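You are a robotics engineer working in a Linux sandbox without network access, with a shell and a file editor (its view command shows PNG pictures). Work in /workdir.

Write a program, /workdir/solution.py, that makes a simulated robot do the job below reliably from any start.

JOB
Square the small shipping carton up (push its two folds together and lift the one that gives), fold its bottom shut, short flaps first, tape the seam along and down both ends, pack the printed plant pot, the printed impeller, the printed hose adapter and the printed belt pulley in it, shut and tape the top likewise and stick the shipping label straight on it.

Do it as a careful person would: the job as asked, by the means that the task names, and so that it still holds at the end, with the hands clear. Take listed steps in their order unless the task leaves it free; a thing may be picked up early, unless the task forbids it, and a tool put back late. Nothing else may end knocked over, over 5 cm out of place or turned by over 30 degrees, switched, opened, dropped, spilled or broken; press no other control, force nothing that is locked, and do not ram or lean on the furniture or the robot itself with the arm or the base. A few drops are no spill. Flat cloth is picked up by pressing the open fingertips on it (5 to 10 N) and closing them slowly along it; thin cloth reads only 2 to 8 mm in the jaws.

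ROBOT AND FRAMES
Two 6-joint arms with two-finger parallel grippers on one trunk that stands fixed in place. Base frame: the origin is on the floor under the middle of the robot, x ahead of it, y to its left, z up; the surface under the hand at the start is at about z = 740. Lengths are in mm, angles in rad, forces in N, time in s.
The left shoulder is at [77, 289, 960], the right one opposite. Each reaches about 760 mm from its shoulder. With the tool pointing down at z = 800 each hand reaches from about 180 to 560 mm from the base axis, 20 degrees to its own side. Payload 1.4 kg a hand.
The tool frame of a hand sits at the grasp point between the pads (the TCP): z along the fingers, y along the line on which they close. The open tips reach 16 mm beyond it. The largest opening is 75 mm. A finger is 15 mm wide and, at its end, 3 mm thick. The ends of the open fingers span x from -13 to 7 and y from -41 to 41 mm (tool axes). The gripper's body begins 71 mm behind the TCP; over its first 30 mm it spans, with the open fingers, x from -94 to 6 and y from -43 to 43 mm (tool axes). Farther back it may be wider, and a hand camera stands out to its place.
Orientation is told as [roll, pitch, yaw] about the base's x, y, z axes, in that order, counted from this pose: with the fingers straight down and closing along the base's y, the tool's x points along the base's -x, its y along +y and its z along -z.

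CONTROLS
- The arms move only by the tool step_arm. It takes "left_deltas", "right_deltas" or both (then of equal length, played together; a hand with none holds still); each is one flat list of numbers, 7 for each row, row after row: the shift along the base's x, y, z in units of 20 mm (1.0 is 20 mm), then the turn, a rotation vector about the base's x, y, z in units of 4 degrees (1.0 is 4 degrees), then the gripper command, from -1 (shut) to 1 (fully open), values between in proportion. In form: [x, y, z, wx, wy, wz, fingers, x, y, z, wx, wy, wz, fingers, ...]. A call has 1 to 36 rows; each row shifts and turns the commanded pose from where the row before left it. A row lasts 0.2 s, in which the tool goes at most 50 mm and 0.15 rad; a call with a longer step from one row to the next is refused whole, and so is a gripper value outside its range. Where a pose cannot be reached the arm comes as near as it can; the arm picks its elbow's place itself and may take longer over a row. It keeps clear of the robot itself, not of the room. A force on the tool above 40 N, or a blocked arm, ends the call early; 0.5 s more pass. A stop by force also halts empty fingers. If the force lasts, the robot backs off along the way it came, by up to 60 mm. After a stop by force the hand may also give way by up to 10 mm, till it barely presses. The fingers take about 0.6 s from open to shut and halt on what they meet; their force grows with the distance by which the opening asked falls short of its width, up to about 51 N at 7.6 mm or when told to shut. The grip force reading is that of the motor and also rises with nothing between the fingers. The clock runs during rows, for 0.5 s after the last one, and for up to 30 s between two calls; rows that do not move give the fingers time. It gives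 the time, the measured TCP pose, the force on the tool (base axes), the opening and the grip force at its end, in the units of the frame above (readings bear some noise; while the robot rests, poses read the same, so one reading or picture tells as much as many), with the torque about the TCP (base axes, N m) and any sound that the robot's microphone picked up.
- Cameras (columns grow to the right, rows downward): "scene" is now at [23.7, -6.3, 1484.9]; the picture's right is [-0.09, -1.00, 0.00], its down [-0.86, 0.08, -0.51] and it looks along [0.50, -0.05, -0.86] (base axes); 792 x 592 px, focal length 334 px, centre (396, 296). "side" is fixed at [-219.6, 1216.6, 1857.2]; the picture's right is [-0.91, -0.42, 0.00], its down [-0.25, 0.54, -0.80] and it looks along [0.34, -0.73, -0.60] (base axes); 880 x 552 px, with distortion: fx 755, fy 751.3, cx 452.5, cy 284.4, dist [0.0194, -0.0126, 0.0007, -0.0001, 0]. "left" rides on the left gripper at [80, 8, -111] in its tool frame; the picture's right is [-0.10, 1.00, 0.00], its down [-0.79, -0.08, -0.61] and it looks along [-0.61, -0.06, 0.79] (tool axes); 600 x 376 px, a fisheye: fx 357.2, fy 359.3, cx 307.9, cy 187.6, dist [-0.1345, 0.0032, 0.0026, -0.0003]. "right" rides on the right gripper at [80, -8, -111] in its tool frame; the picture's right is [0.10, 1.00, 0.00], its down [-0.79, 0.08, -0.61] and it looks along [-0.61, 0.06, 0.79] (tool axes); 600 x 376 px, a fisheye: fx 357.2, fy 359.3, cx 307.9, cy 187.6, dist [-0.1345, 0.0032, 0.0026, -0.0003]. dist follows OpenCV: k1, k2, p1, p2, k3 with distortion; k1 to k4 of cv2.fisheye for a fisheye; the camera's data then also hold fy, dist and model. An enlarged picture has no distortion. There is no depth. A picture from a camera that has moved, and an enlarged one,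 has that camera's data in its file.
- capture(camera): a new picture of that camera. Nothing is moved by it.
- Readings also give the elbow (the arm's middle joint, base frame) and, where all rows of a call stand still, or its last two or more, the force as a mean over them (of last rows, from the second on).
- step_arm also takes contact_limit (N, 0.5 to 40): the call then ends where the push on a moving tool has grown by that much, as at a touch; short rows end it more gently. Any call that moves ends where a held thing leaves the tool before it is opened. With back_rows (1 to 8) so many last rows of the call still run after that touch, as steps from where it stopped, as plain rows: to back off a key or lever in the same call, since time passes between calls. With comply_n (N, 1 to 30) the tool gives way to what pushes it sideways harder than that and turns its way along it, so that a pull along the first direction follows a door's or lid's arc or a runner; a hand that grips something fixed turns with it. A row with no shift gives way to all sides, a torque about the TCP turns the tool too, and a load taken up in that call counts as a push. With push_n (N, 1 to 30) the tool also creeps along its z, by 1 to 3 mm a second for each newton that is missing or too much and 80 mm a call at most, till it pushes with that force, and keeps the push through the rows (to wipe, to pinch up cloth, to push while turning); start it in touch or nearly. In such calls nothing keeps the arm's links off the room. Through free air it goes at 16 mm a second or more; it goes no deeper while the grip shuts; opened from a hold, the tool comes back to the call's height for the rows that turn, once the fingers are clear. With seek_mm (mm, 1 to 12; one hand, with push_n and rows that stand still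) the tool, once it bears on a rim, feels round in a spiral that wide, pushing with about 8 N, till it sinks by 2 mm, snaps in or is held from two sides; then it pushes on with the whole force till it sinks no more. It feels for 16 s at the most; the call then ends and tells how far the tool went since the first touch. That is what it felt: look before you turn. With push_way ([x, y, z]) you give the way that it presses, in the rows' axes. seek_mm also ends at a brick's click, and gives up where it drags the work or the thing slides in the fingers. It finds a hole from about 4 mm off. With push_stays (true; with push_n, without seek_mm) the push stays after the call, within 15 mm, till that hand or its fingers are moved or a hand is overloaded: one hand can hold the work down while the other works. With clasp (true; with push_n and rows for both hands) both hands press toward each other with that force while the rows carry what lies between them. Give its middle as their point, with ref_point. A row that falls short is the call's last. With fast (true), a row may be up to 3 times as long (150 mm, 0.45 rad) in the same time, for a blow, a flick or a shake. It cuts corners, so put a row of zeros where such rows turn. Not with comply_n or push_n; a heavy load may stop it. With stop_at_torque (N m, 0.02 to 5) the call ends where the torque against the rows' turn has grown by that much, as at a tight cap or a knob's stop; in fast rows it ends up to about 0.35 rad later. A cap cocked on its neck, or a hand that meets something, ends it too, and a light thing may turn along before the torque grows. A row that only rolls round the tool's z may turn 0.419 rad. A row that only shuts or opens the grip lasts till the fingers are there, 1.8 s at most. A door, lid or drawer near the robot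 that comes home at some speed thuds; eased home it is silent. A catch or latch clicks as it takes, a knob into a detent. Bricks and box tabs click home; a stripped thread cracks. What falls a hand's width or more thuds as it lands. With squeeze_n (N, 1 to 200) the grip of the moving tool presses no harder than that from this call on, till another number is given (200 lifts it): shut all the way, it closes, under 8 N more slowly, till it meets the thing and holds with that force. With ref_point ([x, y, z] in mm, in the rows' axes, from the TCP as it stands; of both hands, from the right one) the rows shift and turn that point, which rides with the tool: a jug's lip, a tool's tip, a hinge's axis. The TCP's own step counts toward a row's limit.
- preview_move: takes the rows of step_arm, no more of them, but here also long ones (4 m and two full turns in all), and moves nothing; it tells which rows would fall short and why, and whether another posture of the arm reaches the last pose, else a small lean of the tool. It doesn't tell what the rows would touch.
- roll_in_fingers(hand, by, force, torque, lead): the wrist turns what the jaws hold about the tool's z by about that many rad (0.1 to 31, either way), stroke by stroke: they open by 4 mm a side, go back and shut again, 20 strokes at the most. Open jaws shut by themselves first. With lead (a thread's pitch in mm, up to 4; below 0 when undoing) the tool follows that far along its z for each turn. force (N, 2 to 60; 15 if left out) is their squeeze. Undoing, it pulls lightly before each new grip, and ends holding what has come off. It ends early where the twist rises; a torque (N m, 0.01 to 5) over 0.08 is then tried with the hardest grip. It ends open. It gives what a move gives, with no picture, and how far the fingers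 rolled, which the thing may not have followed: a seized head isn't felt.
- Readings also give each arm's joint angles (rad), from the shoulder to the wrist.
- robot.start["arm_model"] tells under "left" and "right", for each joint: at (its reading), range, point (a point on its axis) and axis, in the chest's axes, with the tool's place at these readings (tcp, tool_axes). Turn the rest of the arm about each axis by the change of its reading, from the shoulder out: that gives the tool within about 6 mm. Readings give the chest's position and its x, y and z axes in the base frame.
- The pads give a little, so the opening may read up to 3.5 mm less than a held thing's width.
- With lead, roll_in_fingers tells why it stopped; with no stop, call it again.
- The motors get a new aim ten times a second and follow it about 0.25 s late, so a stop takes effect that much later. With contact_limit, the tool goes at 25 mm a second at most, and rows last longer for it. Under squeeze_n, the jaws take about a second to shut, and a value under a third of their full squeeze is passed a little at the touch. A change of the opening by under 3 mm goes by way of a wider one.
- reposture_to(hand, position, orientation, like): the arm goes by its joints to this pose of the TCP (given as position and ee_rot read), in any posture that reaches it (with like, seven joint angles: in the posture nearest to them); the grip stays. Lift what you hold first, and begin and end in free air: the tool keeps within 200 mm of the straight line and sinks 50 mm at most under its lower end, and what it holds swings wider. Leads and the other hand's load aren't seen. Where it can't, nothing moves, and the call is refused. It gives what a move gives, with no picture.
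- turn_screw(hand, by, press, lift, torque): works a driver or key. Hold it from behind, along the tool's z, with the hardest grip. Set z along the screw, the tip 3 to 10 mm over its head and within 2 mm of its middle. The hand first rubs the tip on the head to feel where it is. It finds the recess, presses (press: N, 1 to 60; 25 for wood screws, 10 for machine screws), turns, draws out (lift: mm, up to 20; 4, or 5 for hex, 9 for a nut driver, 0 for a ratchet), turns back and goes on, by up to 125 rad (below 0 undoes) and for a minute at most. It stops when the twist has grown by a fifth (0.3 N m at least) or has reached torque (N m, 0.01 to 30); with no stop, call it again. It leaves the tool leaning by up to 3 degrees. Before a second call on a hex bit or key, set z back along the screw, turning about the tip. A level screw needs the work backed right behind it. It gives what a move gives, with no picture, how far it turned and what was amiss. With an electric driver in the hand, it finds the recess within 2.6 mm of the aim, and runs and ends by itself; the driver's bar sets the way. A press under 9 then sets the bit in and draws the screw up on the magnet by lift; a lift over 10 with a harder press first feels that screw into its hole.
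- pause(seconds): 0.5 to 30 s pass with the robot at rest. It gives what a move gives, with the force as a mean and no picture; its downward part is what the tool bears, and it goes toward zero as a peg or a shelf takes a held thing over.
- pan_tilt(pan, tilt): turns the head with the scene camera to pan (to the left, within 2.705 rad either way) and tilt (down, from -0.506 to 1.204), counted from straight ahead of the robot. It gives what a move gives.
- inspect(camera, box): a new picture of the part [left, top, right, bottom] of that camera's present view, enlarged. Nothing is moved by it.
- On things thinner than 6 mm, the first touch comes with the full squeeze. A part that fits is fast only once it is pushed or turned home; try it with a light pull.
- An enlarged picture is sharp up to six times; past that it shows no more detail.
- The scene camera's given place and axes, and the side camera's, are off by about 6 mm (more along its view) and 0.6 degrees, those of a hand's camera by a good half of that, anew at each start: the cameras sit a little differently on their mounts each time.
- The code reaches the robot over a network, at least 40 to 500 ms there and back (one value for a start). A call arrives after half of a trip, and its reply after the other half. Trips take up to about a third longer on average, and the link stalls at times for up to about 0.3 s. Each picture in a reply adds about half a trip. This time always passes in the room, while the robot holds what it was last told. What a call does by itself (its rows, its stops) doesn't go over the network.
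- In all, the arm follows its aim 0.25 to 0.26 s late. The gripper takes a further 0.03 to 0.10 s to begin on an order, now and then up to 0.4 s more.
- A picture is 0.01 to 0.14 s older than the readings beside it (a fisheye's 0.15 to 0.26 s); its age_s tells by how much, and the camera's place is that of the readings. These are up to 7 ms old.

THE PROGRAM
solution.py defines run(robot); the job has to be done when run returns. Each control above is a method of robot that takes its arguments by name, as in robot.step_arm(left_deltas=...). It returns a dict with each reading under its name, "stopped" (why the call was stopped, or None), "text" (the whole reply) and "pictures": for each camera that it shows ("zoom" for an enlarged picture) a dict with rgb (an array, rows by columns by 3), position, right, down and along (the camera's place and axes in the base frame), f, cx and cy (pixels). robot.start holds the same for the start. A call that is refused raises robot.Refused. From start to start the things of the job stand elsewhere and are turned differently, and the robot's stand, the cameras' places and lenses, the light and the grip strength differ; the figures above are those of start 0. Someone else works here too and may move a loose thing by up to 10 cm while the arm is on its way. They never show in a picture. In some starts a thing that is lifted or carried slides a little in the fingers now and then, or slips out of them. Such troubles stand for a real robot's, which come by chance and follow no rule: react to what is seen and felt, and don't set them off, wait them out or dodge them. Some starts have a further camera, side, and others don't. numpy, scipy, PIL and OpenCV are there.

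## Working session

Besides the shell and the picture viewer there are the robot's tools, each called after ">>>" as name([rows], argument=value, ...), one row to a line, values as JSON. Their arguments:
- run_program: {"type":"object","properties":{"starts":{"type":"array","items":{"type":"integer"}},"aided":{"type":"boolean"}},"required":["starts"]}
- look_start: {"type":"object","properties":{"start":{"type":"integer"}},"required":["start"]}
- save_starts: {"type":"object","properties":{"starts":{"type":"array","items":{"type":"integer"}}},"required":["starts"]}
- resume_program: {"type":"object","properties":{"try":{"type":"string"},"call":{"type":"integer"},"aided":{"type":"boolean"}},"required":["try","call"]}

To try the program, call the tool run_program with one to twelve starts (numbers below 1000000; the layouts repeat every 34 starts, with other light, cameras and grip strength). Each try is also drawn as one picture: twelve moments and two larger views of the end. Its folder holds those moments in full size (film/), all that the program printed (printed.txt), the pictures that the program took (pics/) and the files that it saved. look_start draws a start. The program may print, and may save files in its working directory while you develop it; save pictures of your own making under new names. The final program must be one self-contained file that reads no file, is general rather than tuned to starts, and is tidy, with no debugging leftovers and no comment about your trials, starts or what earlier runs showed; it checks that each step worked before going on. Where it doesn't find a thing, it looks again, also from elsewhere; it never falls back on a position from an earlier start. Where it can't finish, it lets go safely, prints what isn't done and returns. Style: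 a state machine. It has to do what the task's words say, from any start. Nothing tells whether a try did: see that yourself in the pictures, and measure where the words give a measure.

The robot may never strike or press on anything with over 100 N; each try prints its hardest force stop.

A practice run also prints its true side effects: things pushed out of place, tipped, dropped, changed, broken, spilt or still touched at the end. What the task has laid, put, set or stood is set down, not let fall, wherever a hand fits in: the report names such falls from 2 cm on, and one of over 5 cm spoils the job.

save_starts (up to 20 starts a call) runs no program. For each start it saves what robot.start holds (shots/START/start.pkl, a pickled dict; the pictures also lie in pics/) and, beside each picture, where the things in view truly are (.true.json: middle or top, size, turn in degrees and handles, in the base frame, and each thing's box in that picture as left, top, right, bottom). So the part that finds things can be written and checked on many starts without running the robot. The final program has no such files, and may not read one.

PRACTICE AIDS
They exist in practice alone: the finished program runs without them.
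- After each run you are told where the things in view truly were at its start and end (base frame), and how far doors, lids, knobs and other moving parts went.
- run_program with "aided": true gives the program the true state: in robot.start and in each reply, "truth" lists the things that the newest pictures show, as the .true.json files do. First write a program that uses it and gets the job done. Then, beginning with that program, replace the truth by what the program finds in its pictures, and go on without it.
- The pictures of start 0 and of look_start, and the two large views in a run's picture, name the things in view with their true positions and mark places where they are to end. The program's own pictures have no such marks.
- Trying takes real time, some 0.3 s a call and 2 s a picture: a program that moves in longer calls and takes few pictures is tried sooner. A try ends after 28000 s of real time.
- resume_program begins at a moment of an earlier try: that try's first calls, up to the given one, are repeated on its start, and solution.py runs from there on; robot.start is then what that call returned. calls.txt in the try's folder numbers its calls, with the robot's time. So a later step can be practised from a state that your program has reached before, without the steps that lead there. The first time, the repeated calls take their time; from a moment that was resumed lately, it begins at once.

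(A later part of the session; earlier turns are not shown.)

```bash
cd /workdir && wc -l src/*.py && cat src/50_plan.py
```

```text
   155 src/00_geometry.py
   138 src/10_things.py
   403 src/20_vision.py
   334 src/30_arms.py
   198 src/40_poses.py
   193 src/50_plan.py
   929 src/60_job.py
  2350 total
# ---------------------------------------------------------------- where to work

class Sweep:
    """The room that some poses take up, with the carton's or the gun's own, and how near they come to the arms' limits."""

    def __init__(self, poses, *clouds):
        self.reach, spheres = 999, []
        for hand, aim, *burden in poses:
            q, spare = joints(hand, aim)
            self.reach = min(self.reach, spare)
            spheres.append(arm_spheres(hand, q, aim.opening or SHUT, *burden))
        self.spheres = np.vstack(spheres + list(clouds))

    def cost(self, obstacles, room=22, trunk_room=14):
        return shortfall(self.reach, 35) + shortfall(clearance(self.spheres, TRUNK), trunk_room) + shortfall(clearance(self.spheres, obstacles), room)


def shortfall(value, wanted):
    return max(0, wanted - value) ** 2


def cheapest(cost, candidates):
    costs = [cost(candidate) for candidate in candidates]
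    return candidates[int(np.argmin(costs))], min(costs)


def squaring_sweep(flat):
    poses = [("left", pin_aim(flat, -140, 0))] + [("right", fold_aim(flat, angle)) for angle in (30, 90, 135)]
    poses += [("right", fold_aim(flat, 0, 163)), ("right", hold_aim(flat, 5))] + [(hand, clasp_aim(hand, flat, STAND_UP, 0, 0, 20)) for hand in HANDS]
    leaning_wall = [cloud(flat, (END + rise, -TUBE, rise), (END + rise, TUBE, rise)) for rise in (25, 50, 75, 105)]
    return Sweep(poses, cloud(flat, FLAT_LOW, FLAT_HIGH), *leaning_wall)


def square_on_sweep(carton):
    poses = [("left", pinch_aim(carton, top, opening=50).back(back)) for top in (UPRIGHT, UPSIDE_DOWN) for back in (0, 60)]
    for hand in HANDS:
        poses += [(hand, clasp_aim(hand, carton, quarter, share, lift, gap)) for quarter in (STAND_UP, LAY_DOWN, SET_UPRIGHT)
                  for share, lift, gap in ((0, 0, 22), (.4, 25, 0), (1, 25, 0), (1, 0, 22)) if share > .5 or quarter != STAND_UP]
        poses += [(hand, short_flap_aim(hand, carton, UPSIDE_DOWN, angle)) for angle in (0, 160)]
        poses += [(hand, brace_aim(hand, carton, UPRIGHT, 25))]
    poses += [(part.hand, slot_aim(part, carton, SLOTS[part].entry, 0, height)) for part in (ADAPTER, POT) for height in (75, 200)]
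    return Sweep(poses, cloud(carton, (-END, -TUBE, 0), (END, TUBE, 2 * FLANK)))


def taping_sweep(carton):
    poses = [(hand, slide_aim(hand, carton, UPSIDE_DOWN + 30)) for hand in HANDS]
    for top in (UPRIGHT, UPSIDE_DOWN):
        poses += [("left", pinch_aim(carton, top, 66)), ("left", straddle_aim(carton, top, 90, 80)), ("left", steady_aim(carton, top))]
        poses += [("right", roller_aim(carton, REVERSED_GRIP, along, top + up, pitch), gun_burden(REVERSED_GRIP))
                  for along, up, pitch in ((-145, -56, -15), (-135, 20, -15), (98, 7, 15), (124, -50, 52), (150, 40, 40))]
    return Sweep(poses, cloud(carton, (-END, -FLANK, 0), (END, FLANK, UPSIDE_DOWN)))


def gun_sweep(gun, grips):
    poses = [("right", gun_grip_aim(gun, grip, lift, 56)) for grip in grips for lift in (0, 70)]
    return Sweep(poses, gun.put(GUN_SPHERES + vec(0, 0, GUN_HALF, 0)))


def best_gun_grip(spots, obstacles):
    """The plain grip that suits the gun at all of some spots."""
    return PLAIN_GRIPS[cheapest(lambda tilt: tilt + sum(gun_sweep(spot, [PLAIN_GRIPS[tilt]]).cost(obstacles) for spot in spots), list(PLAIN_GRIPS))[0]]


def part_sweep(hand, part, spot, way, tilt):
    aim = part_aim(part, spot, way, tilt, opening=WIDE)
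    return Sweep([(hand, aim), (hand, aim.shifted(70 * Z))])


def best_grasp(hand, part, spot, tilts, obstacles):
    """The way and tilt for picking up a part, and what they cost."""
    natural = azimuth(outward(hand, spot.origin))

    def cost(choice):
        return part_sweep(hand, part, spot, heading(natural + choice[0]), choice[1]).cost(obstacles, 16, 30) + (choice[0] / 20) ** 2 + choice[1] / 5

    (turn, tilt), least = cheapest(cost, [(turn, tilt) for turn in range(-105, 106, 15) for tilt in tilts])
    return heading(natural + turn), tilt, least


def best_label_grip(label, obstacles):
    """The angle to the label's length and the tilt at which the left hand takes it best."""
    def cost(choice):
        grip = label_aim(label, LABEL_HEIGHT, *choice, opening=36)
        poses = [("left", aim) for aim in (grip, grip.back(40), grip.shifted(70 * label.along + 60 * Z))]
        return Sweep(poses).cost(obstacles, 10, 30) + (choice[0] / 3) ** 2 + (choice[1] / 2) ** 2

    return cheapest(cost, [(skew, tilt) for skew in range(-50, 51, 5) for tilt in (10, 20, 30, 40, 50)])[0]


class Plan:
    """Spots for squaring the carton, for two-handed work, for taping, and for laying the gun down in between."""

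    def __init__(self, scene):
        self.scene = scene
        self.fixed = scene.fixed_boxes()
        self.parts = [part_box(part, spot) for part, spot in scene.parts.items()]
        self.parked = []
        self.grips = (best_gun_grip([scene.gun], self.fixed), REVERSED_GRIP)
        self.square_on = self.station(square_on_sweep, SQUARE_ON, Spot(425, 0, 0), FLANK + 15)
        self.taping = self.station(taping_sweep, ASLANT, Spot(450, -80, 0), 130)
        turned = [cloud(self.square_on.towards(self.taping, share), (-END, -FLANK, 0), (END, FLANK, 10)) for share in (.3, .6)]
        later = [square_on_sweep(self.square_on).spheres, taping_sweep(self.taping).spheres, *turned]
        for _ in range(2):              # these two spots vie for the room on the right
            self.squaring = self.station(squaring_sweep, SQUARE_ON, scene.carton, 135)
            if self.squaring_cost(scene.carton) < self.squaring_cost(self.squaring) + 60:
                self.squaring = scene.carton
            dragged = [cloud(scene.carton.towards(self.squaring, share), FLAT_LOW, FLAT_HIGH) for share in np.linspace(0, 1, 6)]
            self.work = np.vstack([squaring_sweep(self.squaring).spheres, *dragged, *later])
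            self.parking = self.parking_spot()
            self.parked = gun_boxes(self.parking)
        self.busy = np.vstack([self.work, gun_sweep(self.parking, self.grips).spheres, gun_sweep(scene.gun, self.grips[:1]).spheres])

    def inland(self, point):
        """How far a point lies behind the table's front edge."""
        return (point - self.scene.bench.origin) @ self.scene.bench.along

    def in_the_way(self, spheres, room=14):
        return sum(120 for box in self.parts if clearance(spheres, [box]) < room)

    def station_cost(self, sweep_of, spot, inland):
        sweep = sweep_of(spot)
        return sweep.cost(self.fixed) + shortfall(clearance(sweep.spheres, self.parked), 22) + self.in_the_way(sweep.spheres) \
            + 3 * shortfall(self.inland(spot.origin), inland)

    def squaring_cost(self, flat):
        return self.station_cost(squaring_sweep, flat, 135) + shortfall(8, abs(wrap(flat.yaw - SQUARE_ON)))

    def station(self, sweep_of, yaw, liked, inland):
        def cost(spot):
            return self.station_cost(sweep_of, spot, inland) + (spot.off(liked)[0] / 12) ** 2

        best = cheapest(cost, [Spot(x, y, yaw) for x in range(390, 520, 30) for y in range(-180, 121, 40)])[0]
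        return cheapest(cost, [Spot(best.x + x, best.y + y, yaw) for x in range(-20, 21, 8) for y in (-20, 0, 20)])[0]

    def parking_cost(self, gun):
        if min(self.inland(gun.at(along)) for along in (-130, 130)) < 25 or clearance(gun.put(GUN_SPHERES + vec(0, 0, GUN_HALF, 0)), self.fixed) < 5:
            return 1e6
        sweep = gun_sweep(gun, self.grips)
        carton = Box(self.taping, (-END, -FLANK, 0), (END, FLANK, UPSIDE_DOWN))
        room = clearance(self.work, gun_boxes(gun))
        return sweep.cost(self.fixed + [carton]) + self.in_the_way(sweep.spheres, 28) + shortfall(room, 22) + 2000 * (room < 3)

    def parking_spot(self):
        spots = [Spot(x, y, yaw) for x in range(260, 621, 45) for y in range(-540, -259, 45) for yaw in (*range(-130, -50, 15), *range(45, 125, 15))]
        best = cheapest(self.parking_cost, spots)[0]
        return cheapest(self.parking_cost, [Spot(best.x + x, best.y + y, best.yaw + yaw) for x in range(-24, 25, 12)
                                            for y in range(-24, 25, 12) for yaw in (-7, 0, 7)])[0]

    def part_cost(self, part, spot):
        """How badly a part at a spot hinders the work, or is out of reach when its turn comes."""
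        others = [part_box(other, at) for other, at in self.scene.parts.items() if other != part]
        carton = Box(self.square_on, (-END - 35, -FLANK, 0), (END + 35, FLANK, UPSIDE_DOWN))
        grasp = best_grasp(part.hand, part, spot, (SLOTS[part].tilt,), self.fixed + others + self.parked + [carton])[2]
        return grasp + 4 * shortfall(clearance(self.busy, [part_box(part, spot)]), 16)

    def better_spot(self, part):
        """The hand that should move a part before the work begins, and to which spot; that is None where it can stay."""
        spot, bench = self.scene.parts[part], self.scene.bench
        present = self.part_cost(part, spot)
        if present < 200:
            return part.hand, None
        now = self.scene.boxes(without=part)
        grasps = {hand: best_grasp(hand, part, spot, TILTS, now) for hand in HANDS}
        hand = min(HANDS, key=lambda side: grasps[side][2] + 400 * (side != part.hand))
        spots = [Spot(*bench.at(ahead, right)[:2], 0) for ahead in range(42, 400, 28) for right in range(20, 960, 28)]
        spots = [s for s in spots if clearance(np.r_[s.at(0, 0, 20), 27][None], now) > 14
                 and all(190 < norm(level(s.origin - (60, 300 * SIDE[side], 0))) < (560 if side == part.hand else 645) for side in (hand, part.hand))]
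        spots = sorted(spots, key=lambda s: 4 * shortfall(clearance(self.busy, [part_box(part, s)]), 25) + s.off(spot)[0] / 10)[:36]
        if not spots:
            return hand, None
        best, cost = cheapest(lambda s: self.part_cost(part, s) + best_grasp(hand, part, s, grasps[hand][1:2], now)[2] + s.off(spot)[0] / 10, spots)
        return hand, best if cost < present - 40 else None


class Scene:
    """Where the things are, as last seen or left."""

    def __init__(self):
        self.bench = self.board = self.feeder = self.gun = self.carton = None
        self.carton_size = (FLAT_LOW, FLAT_HIGH)
        self.parts = {}

    def fixed_boxes(self, without=None):
        boxes = room_boxes(self.bench) if self.bench else []
        boxes += [board_box(self.board)] if self.board else []
        return boxes + (feeder_boxes(self.feeder) if self.feeder and without != "feeder" else [])

    def boxes(self, without=None):
        boxes = self.fixed_boxes(without) + [part_box(part, spot) for part, spot in self.parts.items() if part != without]
        boxes += gun_boxes(self.gun) if self.gun and without != "gun" else []
        return boxes + ([Box(self.carton, *self.carton_size)] if self.carton and without != "carton" else [])
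```

```bash
cd /workdir && cat src/60_job.py
```

```text
# ---------------------------------------------------------------- the job

STEPS = ("square the carton up", "fold its bottom shut", "tape its bottom", "pack the parts", "fold its top shut", "tape its top",
         "put the tape gun back", "stick the label on")
MOST_VISITS = {"make_room": 8, "align": 10, "stand_up": 10, "turn_over": 10, "pack": 14, "recover": 16}          # 5 for any other state

CLASP = 5.5                             # the force with which the hands hold the carton between them

Carried = namedtuple("Carried", "hand part spot tilt")


def together(aims_of, values):
    """Lists of aims for both hands, one for each value."""
    return {hand: [aims_of(hand, value) for value in values] for hand in HANDS}


class Job:
    """The state machine. A state does one step and returns the name of the next one."""

    def __init__(self, robot):
        self.arms = Arms(robot)
        self.eyes = Eyes(robot, self.arms)
        self.scene = Scene()
        self.plan = self.gun_home = None
        self.state = self.retry = "survey"
        self.visits = Counter()
        self.undone = list(STEPS)
        self.top = UPSIDE_DOWN          # the height of the face that is being shut
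        self.hold = None                # how the left hand holds the long flaps down
        self.grip = None                # how the right hand holds the gun
        self.carried = None             # the part that a hand holds
        self.skew = None                # how the left hand holds the label
        self.fallen_in = None           # a part that left the hand over the carton
        self.packed = []

    def run(self):
        while self.state != "done":
            self.step()
        print("Not done: " + "; ".join(self.undone) if self.undone else "The job is done.")

    def step(self):
        """Runs one state. After trouble the job recovers and goes on at self.retry, by default that same state."""
        state = self.state
        self.visits[state, self.top] += 1
        if self.visits[state, self.top] > MOST_VISITS.get(state, 5):
            state = "give_up"
        if state != "recover":
            self.retry = state
        try:
            self.state = getattr(self, state)()
        except Trouble as trouble:
            print(f"{state}: {trouble}")
            self.state = "recover"

    def finished(self, step):
        self.undone = [other for other in self.undone if other != step]

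    # ------------------------------------------------------------ when something goes wrong

    def recover(self):
        self.let_go()
        for part in PARTS if self.plan else ():
            if part not in self.scene.parts and part not in self.packed:
                self.look_for_lost(part)
        return self.retry

    def give_up(self):
        """Leaves the hands free and the gun where it was found."""
        self.hold = None
        for tidy_up in (self.let_go, self.return_label, self.let_go) + (self.return_gun, self.let_go) * 2 * bool(self.gun_home):
            with suppress(Trouble):
                tidy_up()
        return "done"

    def return_label(self):
        if self.skew is not None:
            over = label_aim(Spot(*self.scene.feeder.at(20)[:2], self.scene.feeder.yaw), LABEL_HEIGHT + 20, self.skew, 35)
            self.travel(left=over.shifted(70 * Z))
            self.arms.move(8, left=over)
            self.skew = self.arms.burden["left"] = None

    def let_go(self):
        """Draws the hands back, puts down what they still hold and brings them to rest."""
        arms = self.arms
        arms.pause(1.5)
        if self.grip and arms.width("right") < 10:
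            self.grip = arms.burden["right"] = None
        if self.carried and arms.width(self.carried.hand) < 10:
            self.fallen_in = self.carried.part if self.over_carton(arms.pose(self.carried.hand).tip, 10) else None
            arms.burden[self.carried.hand] = self.carried = None
        if self.skew is not None and arms.width("left") < .12:
            self.skew = arms.burden["left"] = None
        hands = ("right",) if self.hold else HANDS
        if self.hold:
            arms.move(8, left=self.hold)
        for hand in hands:
            with suppress(Trouble):
                self.draw_back(hand)
        for hand in sorted(hands, key=lambda hand: bool(arms.burden[hand])):
            with suppress(Trouble):
                self.rest(hand)
            arms.resync(hand)
        if self.grip:
            self.lay_gun(self.plan.parking)
        if self.carried:
            self.stand_part(self.carried.spot)
        self.rest(*hands)

    def draw_back(self, hand):
        """Frees the fingers of a sheet that they pinch, or lifts the hand off the work and out of the carton."""
        arms, here = self.arms, self.arms.pose(hand)
        if norm(here.position - rest_aim(hand).position) < 40:
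            return
        if not arms.burden[hand] and arms.opening[hand] == SHUT and .12 < arms.width(hand) < 6:
            arms.move(8, **{hand: here})
            arms.fingers(hand, 22)
            arms.move(15, **{hand: here.back(70)})
        else:
            rim = TABLE + self.scene.carton_size[1][2] if self.over_carton(here.tip, -5) else TABLE
            arms.move(12, **{hand: [here.back(10), here.back(10).shifted(max(45, rim + 35 - here.tip[2]) * Z)]})

    def look_for_lost(self, part):
        """A part that has left the hand is on the table, or in the carton if it was over that."""
        try:
            self.look_for_part(part)
        except Trouble:
            if part != self.fallen_in:
                raise
        if self.retry == "pack" and (part not in self.scene.parts or self.over_carton(self.scene.parts[part].origin, 20)):
            self.scene.parts.pop(part, None)
            self.packed.append(part)

    def over_carton(self, point, margin):
        carton = self.scene.carton
        return carton is not None and (np.abs((point - carton.origin) @ carton.axes)[:2] < vec(END, FLANK) + margin).all()

    # ------------------------------------------------------------ moving and looking

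    def travel(self, without=None, speed=36, **goals):
        if clearance(Sweep(goals.items()).spheres, self.scene.fixed_boxes()) < -6:
            raise Trouble("something stands where the hand is to go")
        table = [table_box(self.scene.bench)] if self.scene.bench else []
        self.arms.travel(self.scene.boxes(without) + table, speed, **goals)

    def rest(self, *hands):
        self.travel(**{hand: rest_aim(hand) for hand in hands})

    def search(self, what, finder):
        """Looks for a thing from straight ahead, then with the head turned, then from the resting hands."""
        found = finder(self.eyes.overview())
        for pan in () if found else (-.45, .45, 0):
            view = self.eyes.view(self.eyes.picture(pan, 1.05))
            found = found or finder(view)
        for hand in HANDS:
            if not found and not self.arms.burden[hand] and self.arms.pose(hand).position[2] > 1150:
                found = finder(self.eyes.from_hand(hand))
        if not found:
            raise Trouble(f"the {what} was not found")
        return found

    def look_for_gun(self):
        rough = self.search("tape gun", lambda view: find_gun(view, self.scene.bench))
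        self.scene.gun = find_gun(self.eyes.close_up(rough.at(0, 0, 30), 260), self.scene.bench) or rough

    def without_gun(self, view):
        """Strikes the gun out of a view, since it has the colours of the carton and of a part."""
        view.hide([box.corners() for box in gun_boxes(self.scene.gun)] if self.scene.gun else [])
        return view

    def look_for_part(self, part, view=None):
        def finder(view):
            return find_part(self.without_gun(view), part, self.scene.bench)

        self.scene.parts[part] = view and finder(view) or self.search(part.name, finder)

    def look_for_label(self):
        bench = self.scene.bench
        label = find_label(self.eyes.close_up(bench.at(270, 150, 60), 330), bench) or self.search("label", lambda view: find_label(view, bench))
        self.scene.feeder = Spot(*label.at(-LABEL_AHEAD)[:2], label.yaw)
        return label

    def carton_view(self, height=80):
        """A close-up of the carton, with other things of its colours struck out."""
        view = self.eyes.close_up(self.scene.carton.at(0, 0, height), 320)
        view.hide(board_pictures(self.scene.board, 16) if self.scene.board else [])
        return self.without_gun(view)

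    def look_at_carton(self, shape, *extra, least=.75):
        """Updates the carton's spot and gives the shape's extra values."""
        view = self.carton_view()
        spot, values, quality = fit_carton(view, self.scene.carton, shape, extra)
        if quality < .88 or spot.off(self.scene.carton)[0] > 20:
            spot, values, quality = max((spot, values, quality), fit_carton(view, self.scene.carton, shape, extra, 100), key=lambda fit: fit[2])
        if quality < least:
            raise Trouble("the carton does not look as it should")
        self.scene.carton = spot
        return values

    # ------------------------------------------------------------ getting ready

    def survey(self):
        scene = self.scene
        self.travel(**{hand: rest_aim(hand).opened(SHUT) for hand in HANDS})
        view = self.eyes.calibrate()
        scene.bench = find_bench(view) or self.search("table", find_bench)
        scene.carton = find_flat(view, scene.bench) or self.search("carton", lambda other: find_flat(other, scene.bench))
        self.look_for_gun()
        self.look_for_label()
        for part in PARTS:
            self.look_for_part(part, view)
        view.hide([scene.carton.put(corners(FLAT_LOW, FLAT_HIGH))])
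        scene.board = find_board(view, scene.bench)
        self.plan = Plan(scene)
        return "make_room"

    def make_room(self):
        """Sets aside the parts that stand where the work is to be done."""
        for part in PARTS:
            self.set_aside(part)
        return "fetch_gun"

    def set_aside(self, part):
        """Moves a part to a better spot, if it needs one."""
        hand, spot = self.plan.better_spot(part)
        if spot:
            self.pick(hand, part, TILTS)
            self.stand_part(spot)
            self.rest(hand)

    def stand_part(self, spot):
        """Stands the part that is carried on the table."""
        hand, part, _, tilt = self.carried
        way, _, _ = best_grasp(hand, part, spot, (tilt,), self.scene.boxes())
        self.travel(**{hand: part_aim(part, spot, way, tilt, 60)})
        self.set_down(hand, part_aim(part, spot, way, tilt, 10))
        self.scene.parts[part] = spot
        self.arms.move(**{hand: part_aim(part, spot, way, tilt, 75)})

    def reach_round(self, hand, aim_of, spot, refine, thing):
        """Brings the open fingers round a thing, by the hand's camera and by the feel of the table.

        aim_of(spot) is the grip on it. Gives that grip as it turned out, or None where the thing is not at the spot.
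        """
        arms = self.arms
        self.travel(**{hand: aim_of(spot).shifted(66 * Z)})
        seen = refine(self.eyes.from_hand(hand), spot, None)
        if seen and 15 < seen.off(spot)[0] < 45:
            spot = seen
            self.travel(thing, **{hand: aim_of(spot).shifted(66 * Z)})
            seen = refine(self.eyes.from_hand(hand), spot, None)
        if not seen or seen.off(spot)[0] > 15:
            return None
        spot = Spot(*(spot.origin + .6 * (seen.origin - spot.origin - arms.beyond(hand, arms.aim[hand])))[:2], spot.yaw)
        height = 14
        for _ in range(2):              # a touch well above the table may be a finger that has landed on the thing
            grip = aim_of(spot)
            low = grip.shifted((TABLE + height + 12 - grip.tip[2]) * Z)
            arms.move(12, **{hand: [low.shifted(22 * Z), low]})
            height += 12 - arms.touch(height + 40, **{hand: (low, -Z)})[hand] - 7 * abs(grip.axes[2, 0])
            arms.move(**{hand: grip.shifted((height + 5) * Z)})
            spot = seen = refine(self.eyes.from_hand(hand), seen, height)
            if not seen or norm(aim_of(seen).tip - grip.tip) > 25:
                arms.move(15, **{hand: low.shifted(50 * Z)})
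                return None
            if height < 10:
                break
        grip = aim_of(seen).shifted((height + 3) * Z)
        arms.move(8, **{hand: grip})
        arms.settle(hand)
        return grip

    def pick(self, hand, part, tilts):
        """Picks a part up, with the tool leaning by one of the tilts."""
        arms, scene, spot = self.arms, self.scene, self.scene.parts[part]
        way, tilt, _ = best_grasp(hand, part, spot, tilts, scene.boxes(part))
        try:
            grip = self.reach_round(hand, lambda at: part_aim(part, at, way, tilt, opening=WIDE), spot,
                                    lambda view, at, height: refine_part(view, part, at, height), part)
        finally:
            del scene.parts[part]
        if not grip:
            raise Trouble(f"the {part.name} was not under the hand")
        self.carried, arms.burden[hand] = Carried(hand, part, spot, tilt), part_burden(part, tilt)
        arms.fingers(hand, SHUT, 22)
        arms.move(15, **{hand: grip.shifted(70 * Z).opened(SHUT)})
        self.check_carried()

    def check_carried(self):
        if self.arms.width(self.carried.hand) < 10:
            raise Trouble(f"the {self.carried.part.name} is not in the hand")

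    def set_down(self, hand, aim):
        """Lowers a part from just above till it stands, and lets go."""
        arms = self.arms
        arms.move(12, **{hand: aim.shifted(8 * Z)})
        depth = arms.touch(**{hand: (aim, -Z)})[hand]
        arms.move(**{hand: aim.shifted((1 - depth) * Z)})
        self.check_carried()
        self.carried = arms.burden[hand] = None
        arms.fingers(hand, min(WIDE, arms.width(hand) + 12))

    def fetch_gun(self):
        """Lays the gun down near by, turned so that it can be taken up the way in which it works."""
        self.look_for_gun()
        self.carry_gun(self.plan.parking)
        return "align"

    def carry_gun(self, spot):
        self.take_gun(best_gun_grip([self.scene.gun, spot], self.scene.boxes("gun")))
        self.lay_gun(spot)
        self.rest("right")

    def take_gun(self, grip):
        arms, scene = self.arms, self.scene
        aim = self.reach_round("right", lambda spot: gun_grip_aim(spot, grip, 0, 60), scene.gun, refine_gun, "gun")
        if not aim:
            raise Trouble("the tape gun was not under the hand")
        if not 17 < arms.fingers("right", SHUT) < 27:
            arms.fingers("right", 60)
            raise Trouble("the tape gun was not gripped")
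        self.gun_home = self.gun_home or scene.gun
        self.grip, arms.burden["right"], scene.gun = grip, gun_burden(grip), None
        arms.move(10, right=aim.shifted(75 * Z).opened(SHUT))

    def lay_gun(self, spot):
< truncated lines 326-638 >
...ve(right=off.shifted(12 * Z).back(60))
        self.scene.carton_size, self.hold = (vec(-END, -FLANK, 0), vec(END, FLANK, top)), arms.aim["left"]
        self.rest("right")
        self.finished("fold its bottom shut" if top == UPSIDE_DOWN else "fold its top shut")
        return "tape"

    def refold_long_flaps(self):
        """Presses the long flaps down again after the hands have had to let go of them."""
        far, = self.look_at_carton(lambda angle: standing_shape(self.top, (90, 90, 70, angle)), 60)
        distance, angle = self.scene.carton.off(self.plan.taping)
        if far < 28 and angle < 25:
            return "fold_long_flaps"
        if angle > 10 or distance > 45:
            self.slide(self.plan.taping, slide_aim, self.top, standing_shape(self.top))
            return "refold_long_flaps"
        self.scene.carton_size = (vec(-END, -FLANK, 0), vec(END, FLANK, self.top + 60))
        self.travel(right=near_flap_aim(self.scene.carton, self.top, 20, 40))
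        self.arms.move(8, 4, right=[near_flap_aim(self.scene.carton, self.top, angle, 0, angle / 18) for angle in range(20, 91, 10)])
        return self.hold_long_flaps(min(far, 70) - 8)

    def look_at_shut_carton(self):
        self.look_at_carton(lambda: standing_shape(self.top))
        return self.scene.carton

    def tape(self):
        """Rolls the tape up the right end, along the seam and down the left end. If it snaps on the way, a second strip follows."""
        arms, top = self.arms, self.top
        carton = self.look_at_shut_carton()
        t, hold = carton.along, self.hold
        self.look_for_gun()
        self.take_gun(REVERSED_GRIP)
        grip, aside = self.grip, 0

        def roller(along, up, pitch, force=0 * Z):
            return roller_aim(carton, grip, along, top + up, pitch, force, aside)

        def roller_error():
            return arms.beyond("right", arms.aim["right"], arms.aim["right"].loads[0][1])

        def correct(shift):
            nonlocal grip
            grip = grip._replace(position=grip.position + shift @ arms.aim["right"].axes @ grip.axes.T)

        def sighted(along):
            return refine_grip(self.eyes.close_up(carton.at(along, 0, top + 60), 220), arms.pose("right"), grip)

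        def press(stage, force, pull=0, slant=0, **left):
            """Rolls on to a stage, and takes the place where the roller bears as its true one, but for what the left hand yields."""
            for _ in range(2):
                arms.move(6, 4, right=roller(*stage, force + pull), **left)
                error = (roller_error() - bool(left) * (arms.pose("left").tip - held)) @ unit(force)
                correct(error * (unit(force) + slant))
                if abs(error) < 6:
                    break
            if abs(error) > 14:
                raise Trouble("the roller did not bear on the carton")

        self.travel(speed=26, right=roller(-165, -8, -15))
        arms.pause(.5)
        grip, held = sighted(-175), arms.pose("left").tip
        sight = carton.at(-165, 0, top) - self.eyes.camera.position         # the roller's place along this line is left for the wall to tell
        arms.move(10, right=[roller(-160, -50, -15), roller(-140, -56, -15)])
        arms.sounds.clear()
        press((-125, -56, -15), 8.5 * t, slant=.5 * (sight / (sight @ t) - t), left=hold.pushing(-3.5 * t))
        press((-125, -21, -15), 8.5 * t, left=hold.pushing(-5 * t))
        arms.move(6, right=roller(-135, -21, -15), left=hold)
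        arms.move(8, right=[roller(-135, 19, -15), roller(-109, 19, -15)])
        for _ in range(2):
            if roller_error() @ t < -9:         # the roller hangs low and has met the corner
                correct(13 * Z)
                arms.move(6, right=roller(-109, 19, -15))
        for along in (-109, -41):
            press((along, 12, -15), -12 * Z)
        if not arms.heard("rip"):
            raise Trouble("no tape came off the roll")
        self.hold, self.retry = None, "refold_long_flaps"
        arms.move(10, left=[hold.free(), hold.free().shifted(68 * Z + 40 * t)])
        self.rest("left")
        carton = self.look_at_shut_carton()
        t, pitch = carton.along, 48 + top / 10
        for stages in ([(25, 12, 5)], [(60, 12, 28), (86, 12, 48)]):            # the roller trails and strays under its load
            for stage in stages:
                press(stage, -12 * Z)
            short = carton.at(105, 3) - roller_place(arms.pose("right"), sighted(stage[0] + 20))
            aside += np.clip(short @ carton.across, -14, 14)
        arms.move(6, right=roller(86 + np.clip(short @ t, 10, 40), 12, 48, -12 * Z))
        aside /= 2
        arms.move(8, right=[roller(105, 12, 48), roller(107, 28, 50), roller(138, 24, 55), roller(140, -10, pitch)])
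        steadying = [steady_aim(carton, top + 3, skew) for skew in (53, 47, 41, 35, 29)]
        steady = next((aim for aim in steadying if arms.room_for("left", aim) > 15), steadying[-1])
        self.travel(left=steady.shifted(9 * Z).back(30))
        steady = steady.shifted(-arms.touch(left=(steady, -Z))["left"] * Z).pushing(-15 * Z)
        arms.move(8, left=[steady.eased(.4), steady], right=[roller(129, -10, pitch, -2 * t), roller(125, -10, pitch, -3.5 * t)])
        for stage in ((125, -10, pitch), (125, -55, pitch - 5)):
            press(stage, -7.5 * t, -2 * Z)
        self.retry = "check_tape"
        arms.move(6, right=roller(141, -47, pitch - 5))
        arms.move(12, left=[steady.free(), steady.shifted(12 * Z).back(40)])
        self.rest("left")
        arms.move(10, right=[roller(150, -20, 50), roller(160, 60, 35)])
        self.lay_gun(self.plan.parking)
        self.rest("right")
        return "check_tape"

    def check_tape(self):
        self.retry = "refold_long_flaps"
        carton = self.look_at_shut_carton()
        view = self.carton_view()
        if taped_share(view, carton, (-102, self.top - 3), (102, self.top - 3)) < .93:
            raise Trouble("the tape does not cover the seam")
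        if taped_share(view, carton, (END - 2, self.top - 14), (END - 2, self.top - 34)) < .7:
            raise Trouble("the tape does not go down the end")
        self.finished("tape its bottom" if self.top == UPSIDE_DOWN else "tape its top")
        return "turn_over" if self.top == UPSIDE_DOWN else "return_gun"

    def turn_over(self):
        """Brings the carton round to where both hands can take it, and turns it by quarters till it is open at the top."""
        scene, goal = self.scene, self.plan.square_on
        scene.carton, name = find_posture(self.carton_view(), scene.carton, 168, 168)
        low, high, quarter = POSTURES[name]
        scene.carton_size, shape = (low, high), [corners(low, high)]
        self.look_at_carton(lambda: shape)
        if name == "open":
            self.top = UPRIGHT
            return "spread_long_flaps"
        if scene.carton.off(goal)[0] > 40 or scene.carton.off(goal)[1] > 12:
            self.slide(goal, slide_aim, high[2], shape)
        else:
            self.carry_carton(quarter, shape)
            self.unclasp()
        return "turn_over"

    # ------------------------------------------------------------ packing

    def spread(self, long, short):
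        """Folds the long or the short top flaps outward, and draws the carton to its station by them.

        The short flaps stand at an angle to begin with.
        """
        arms, goal, most = self.arms, self.plan.square_on, 33 if long else 36
        shape, near, far = self.look_at_open_carton(short)
        carton = self.scene.carton

        def spreading(hand, stage):
            return spread_aim(hand, carton, long, *stage)

        def pressing(angle):
            return angle, 0, (1.5 if long else 1) * (.8 + angle / 12)

        self.travel(**{hand: spreading(hand, (0, 18, 0, 120)) for hand in HANDS})
        self.check_carton(shape)
        arms.move(12, **together(spreading, [(0, 18)]))
        arms.move(8, **together(spreading, [pressing(angle) for angle in (0, 12, 24, most)]))
        self.look_at_carton(lambda angle: standing_shape(UPRIGHT, (short, short, angle, angle) if long else (angle, angle, near, far)), -25)
        seen, start = self.scene.carton, carton
        carton = Spot(*(vec(start) + vec(goal) - vec(seen)))
        arms.move(6, 3, **together(lambda hand, share: spread_aim(hand, start.towards(carton, share), long, *pressing(most)), (.3, .6, 1)))
        self.scene.carton = goal
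        arms.pause(2.5)
        arms.move(12, **together(spreading, [(20,), (5,), (0, 10, 0, 120)]))
        self.scene.carton_size = (vec(-END - 20, -FLANK - 12, 0), vec(END + 20, FLANK + 12, UPRIGHT + FLAP))
        self.rest(*HANDS)

    def spread_long_flaps(self):
        """Long flaps that lean inward would catch the short ones."""
        self.spread(True, -SPREAD if self.packed else 0)
        return "pack" if self.packed else "spread_short_flaps"

    def spread_short_flaps(self):
        """This lets the hands in."""
        self.spread(False, 0)
        return "pack"

    def pack(self):
        """Stands the next part on the carton's floor."""
        arms, part = self.arms, next((part for part in PARTS if part not in self.packed), None)
        if not part:
            self.finished("pack the parts")
            return "crease_short_flaps"
        hand, slot = part.hand, SLOTS[part]
        shape, near, far = self.face_open_carton(-SPREAD)
        carton = self.scene.carton
        if best_grasp(hand, part, self.scene.parts[part], (slot.tilt,), self.scene.boxes(part))[2] > 500:
            self.set_aside(part)
        self.pick(hand, part, (slot.tilt,))
        middle = FLAP * (sin(near) - sin(far)) / 2
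        way_in = [slot_aim(part, carton, slot.entry, middle, height) for height in (200, 120, 75)]
        self.travel(speed=28, **{hand: way_in[0]})
        arms.settle(hand)
        self.check_carton(shape)
        self.check_carried()
        arms.move(12, **{hand: way_in[1:] + [slot_aim(part, carton, slot.entry, 0, slot.height + 8), slot_aim(part, carton, slot.along, slot.across, slot.height)]})
        self.set_down(hand, slot_aim(part, carton, slot.along, slot.across, 10))
        self.packed.append(part)
        clear = [slot_aim(part, carton, slot.along, .85 * slot.across, 42), slot_aim(part, carton, slot.entry, .3 * slot.across, 66)]
        arms.move(15, **{hand: clear + way_in[::-1]})
        self.rest(hand)
        return "pack"

    # ------------------------------------------------------------ finishing

    def return_gun(self):
        self.look_for_gun()
        distance, angle = self.scene.gun.off(self.gun_home or self.scene.gun)
        if distance < 22 and angle < 14:
            self.finished("put the tape gun back")
            return "fetch_label"
        self.carry_gun(self.gun_home)
        return "return_gun"

    def fetch_label(self):
        """Pinches the label's free end and peels it off its feeder."""
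        arms, label = self.arms, self.look_for_label()
        skew, tilt = best_label_grip(label, self.scene.boxes("feeder"))
        for depth in (16, 23, 30):
            grip = label_aim(label, LABEL_HEIGHT, skew, tilt, depth)
            self.travel(left=grip.back(depth + 28).opened(36))
            arms.settle("left")
            arms.move(8, left=arms.aim["left"].shifted((depth + 28) * grip.axes[:, 2]))
            if arms.fingers("left", SHUT) > .15:
                break
            arms.fingers("left", 36)
            arms.move(10, left=grip.back(depth + 28))
        else:
            raise Trouble("the label was not gripped")
        arms.move(6, left=[grip.shifted(back * label.along + up * Z) for back, up in ((18, 8), (60, 32), (85, 85))])
        self.skew, self.retry, arms.burden["left"] = skew, "stick_label", label_burden(skew)
        arms.move(12, left=grip.shifted(85 * label.along + 130 * Z))
        return "stick_label"

    def stick_label(self):
        """Checks how the label hangs, lays it on the carton, and presses it on from its far end as the left hand lets go."""
        if self.skew is None:
            return "fetch_label"
        arms, carton, skew = self.arms, self.look_at_shut_carton(), self.skew

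        def holding(spot, height, back=0, tilt=35):
            return label_aim(Spot(*spot.at(back)[:2], spot.yaw), UPRIGHT + height, skew, tilt)

        shown = Spot(*self.eyes.camera.on_level(self.eyes.camera.pixels(carton.at(0, 0, UPRIGHT)), TABLE + UPRIGHT + 65)[:2], carton.yaw)
        self.travel(speed=22, left=holding(shown, 85, 0, 5))
        self.check_carton(standing_shape(UPRIGHT))
        seen = refine_label(self.eyes.close_up(carton.at(0, 0, UPRIGHT), 170), carton, shown, 86, 5)
        if not seen:
            raise Trouble("the label is not in the hand")
        goal = label_goal(carton)
        askew = wrap(seen.yaw - shown.yaw)
        held = Spot(*(goal.origin + shown.origin - seen.origin)[:2], goal.yaw).turned(np.clip(askew, -1.5, 1.5) - askew, goal.origin)
        arms.move(10, 4, left=[holding(held, 110, 0, 20), holding(held, 100)])
        arms.move(5, left=holding(held, 19))
        self.skew, arms.burden["left"], self.retry = None, None, "smooth_label"
        label = self.look_at_label() or goal
        with suppress(Trouble):
            self.travel(right=smoothing_aim(label, -38, UPRIGHT + 40))
            self.smooth(label, -38, 8)
        arms.fingers("left", 8)
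        arms.move(4, left=[holding(held, *stage) for stage in ((21, 12), (33, 22, 40), (48, 32, 45), (68, 42, 50), (103, 50, 55))])
        self.rest("left")
        arms.move(10, right=[arms.aim["right"].free(), arms.aim["right"].free().shifted(35 * Z)])
        return "smooth_label"

    def look_at_label(self):
        carton = self.scene.carton
        return refine_label(self.eyes.close_up(carton.at(0, 0, UPRIGHT), 170), carton, label_goal(carton))

    def smooth_label(self):
        arms = self.arms
        self.rest("right")
        self.look_at_carton(lambda: standing_shape(UPRIGHT), least=.6)
        label = self.look_at_label()
        if not label:
            raise Trouble("the label is not on the carton")
        self.travel(right=smoothing_aim(label, 0, UPRIGHT + 35))
        for along in (0, 38):
            arms.move(10, right=smoothing_aim(label, along, UPRIGHT + 30))
            self.smooth(label, along, 7)
            arms.move(10, right=[arms.aim["right"].free(), arms.aim["right"].free().shifted(35 * Z)])
        self.rest("right")
        label = self.look_at_label()
        if not label:
            raise Trouble("the label did not stay on the carton")
        if label.off(self.scene.carton)[1] < 8:
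            self.finished("stick the label on")
        return "done"

    def smooth(self, label, along, force):
        height = UPRIGHT + 4 - self.arms.touch(right=(smoothing_aim(label, along, UPRIGHT + 4), -Z))["right"]
        self.arms.move(8, right=smoothing_aim(label, along, height, force))


def run(robot):
    Job(robot).run()
```

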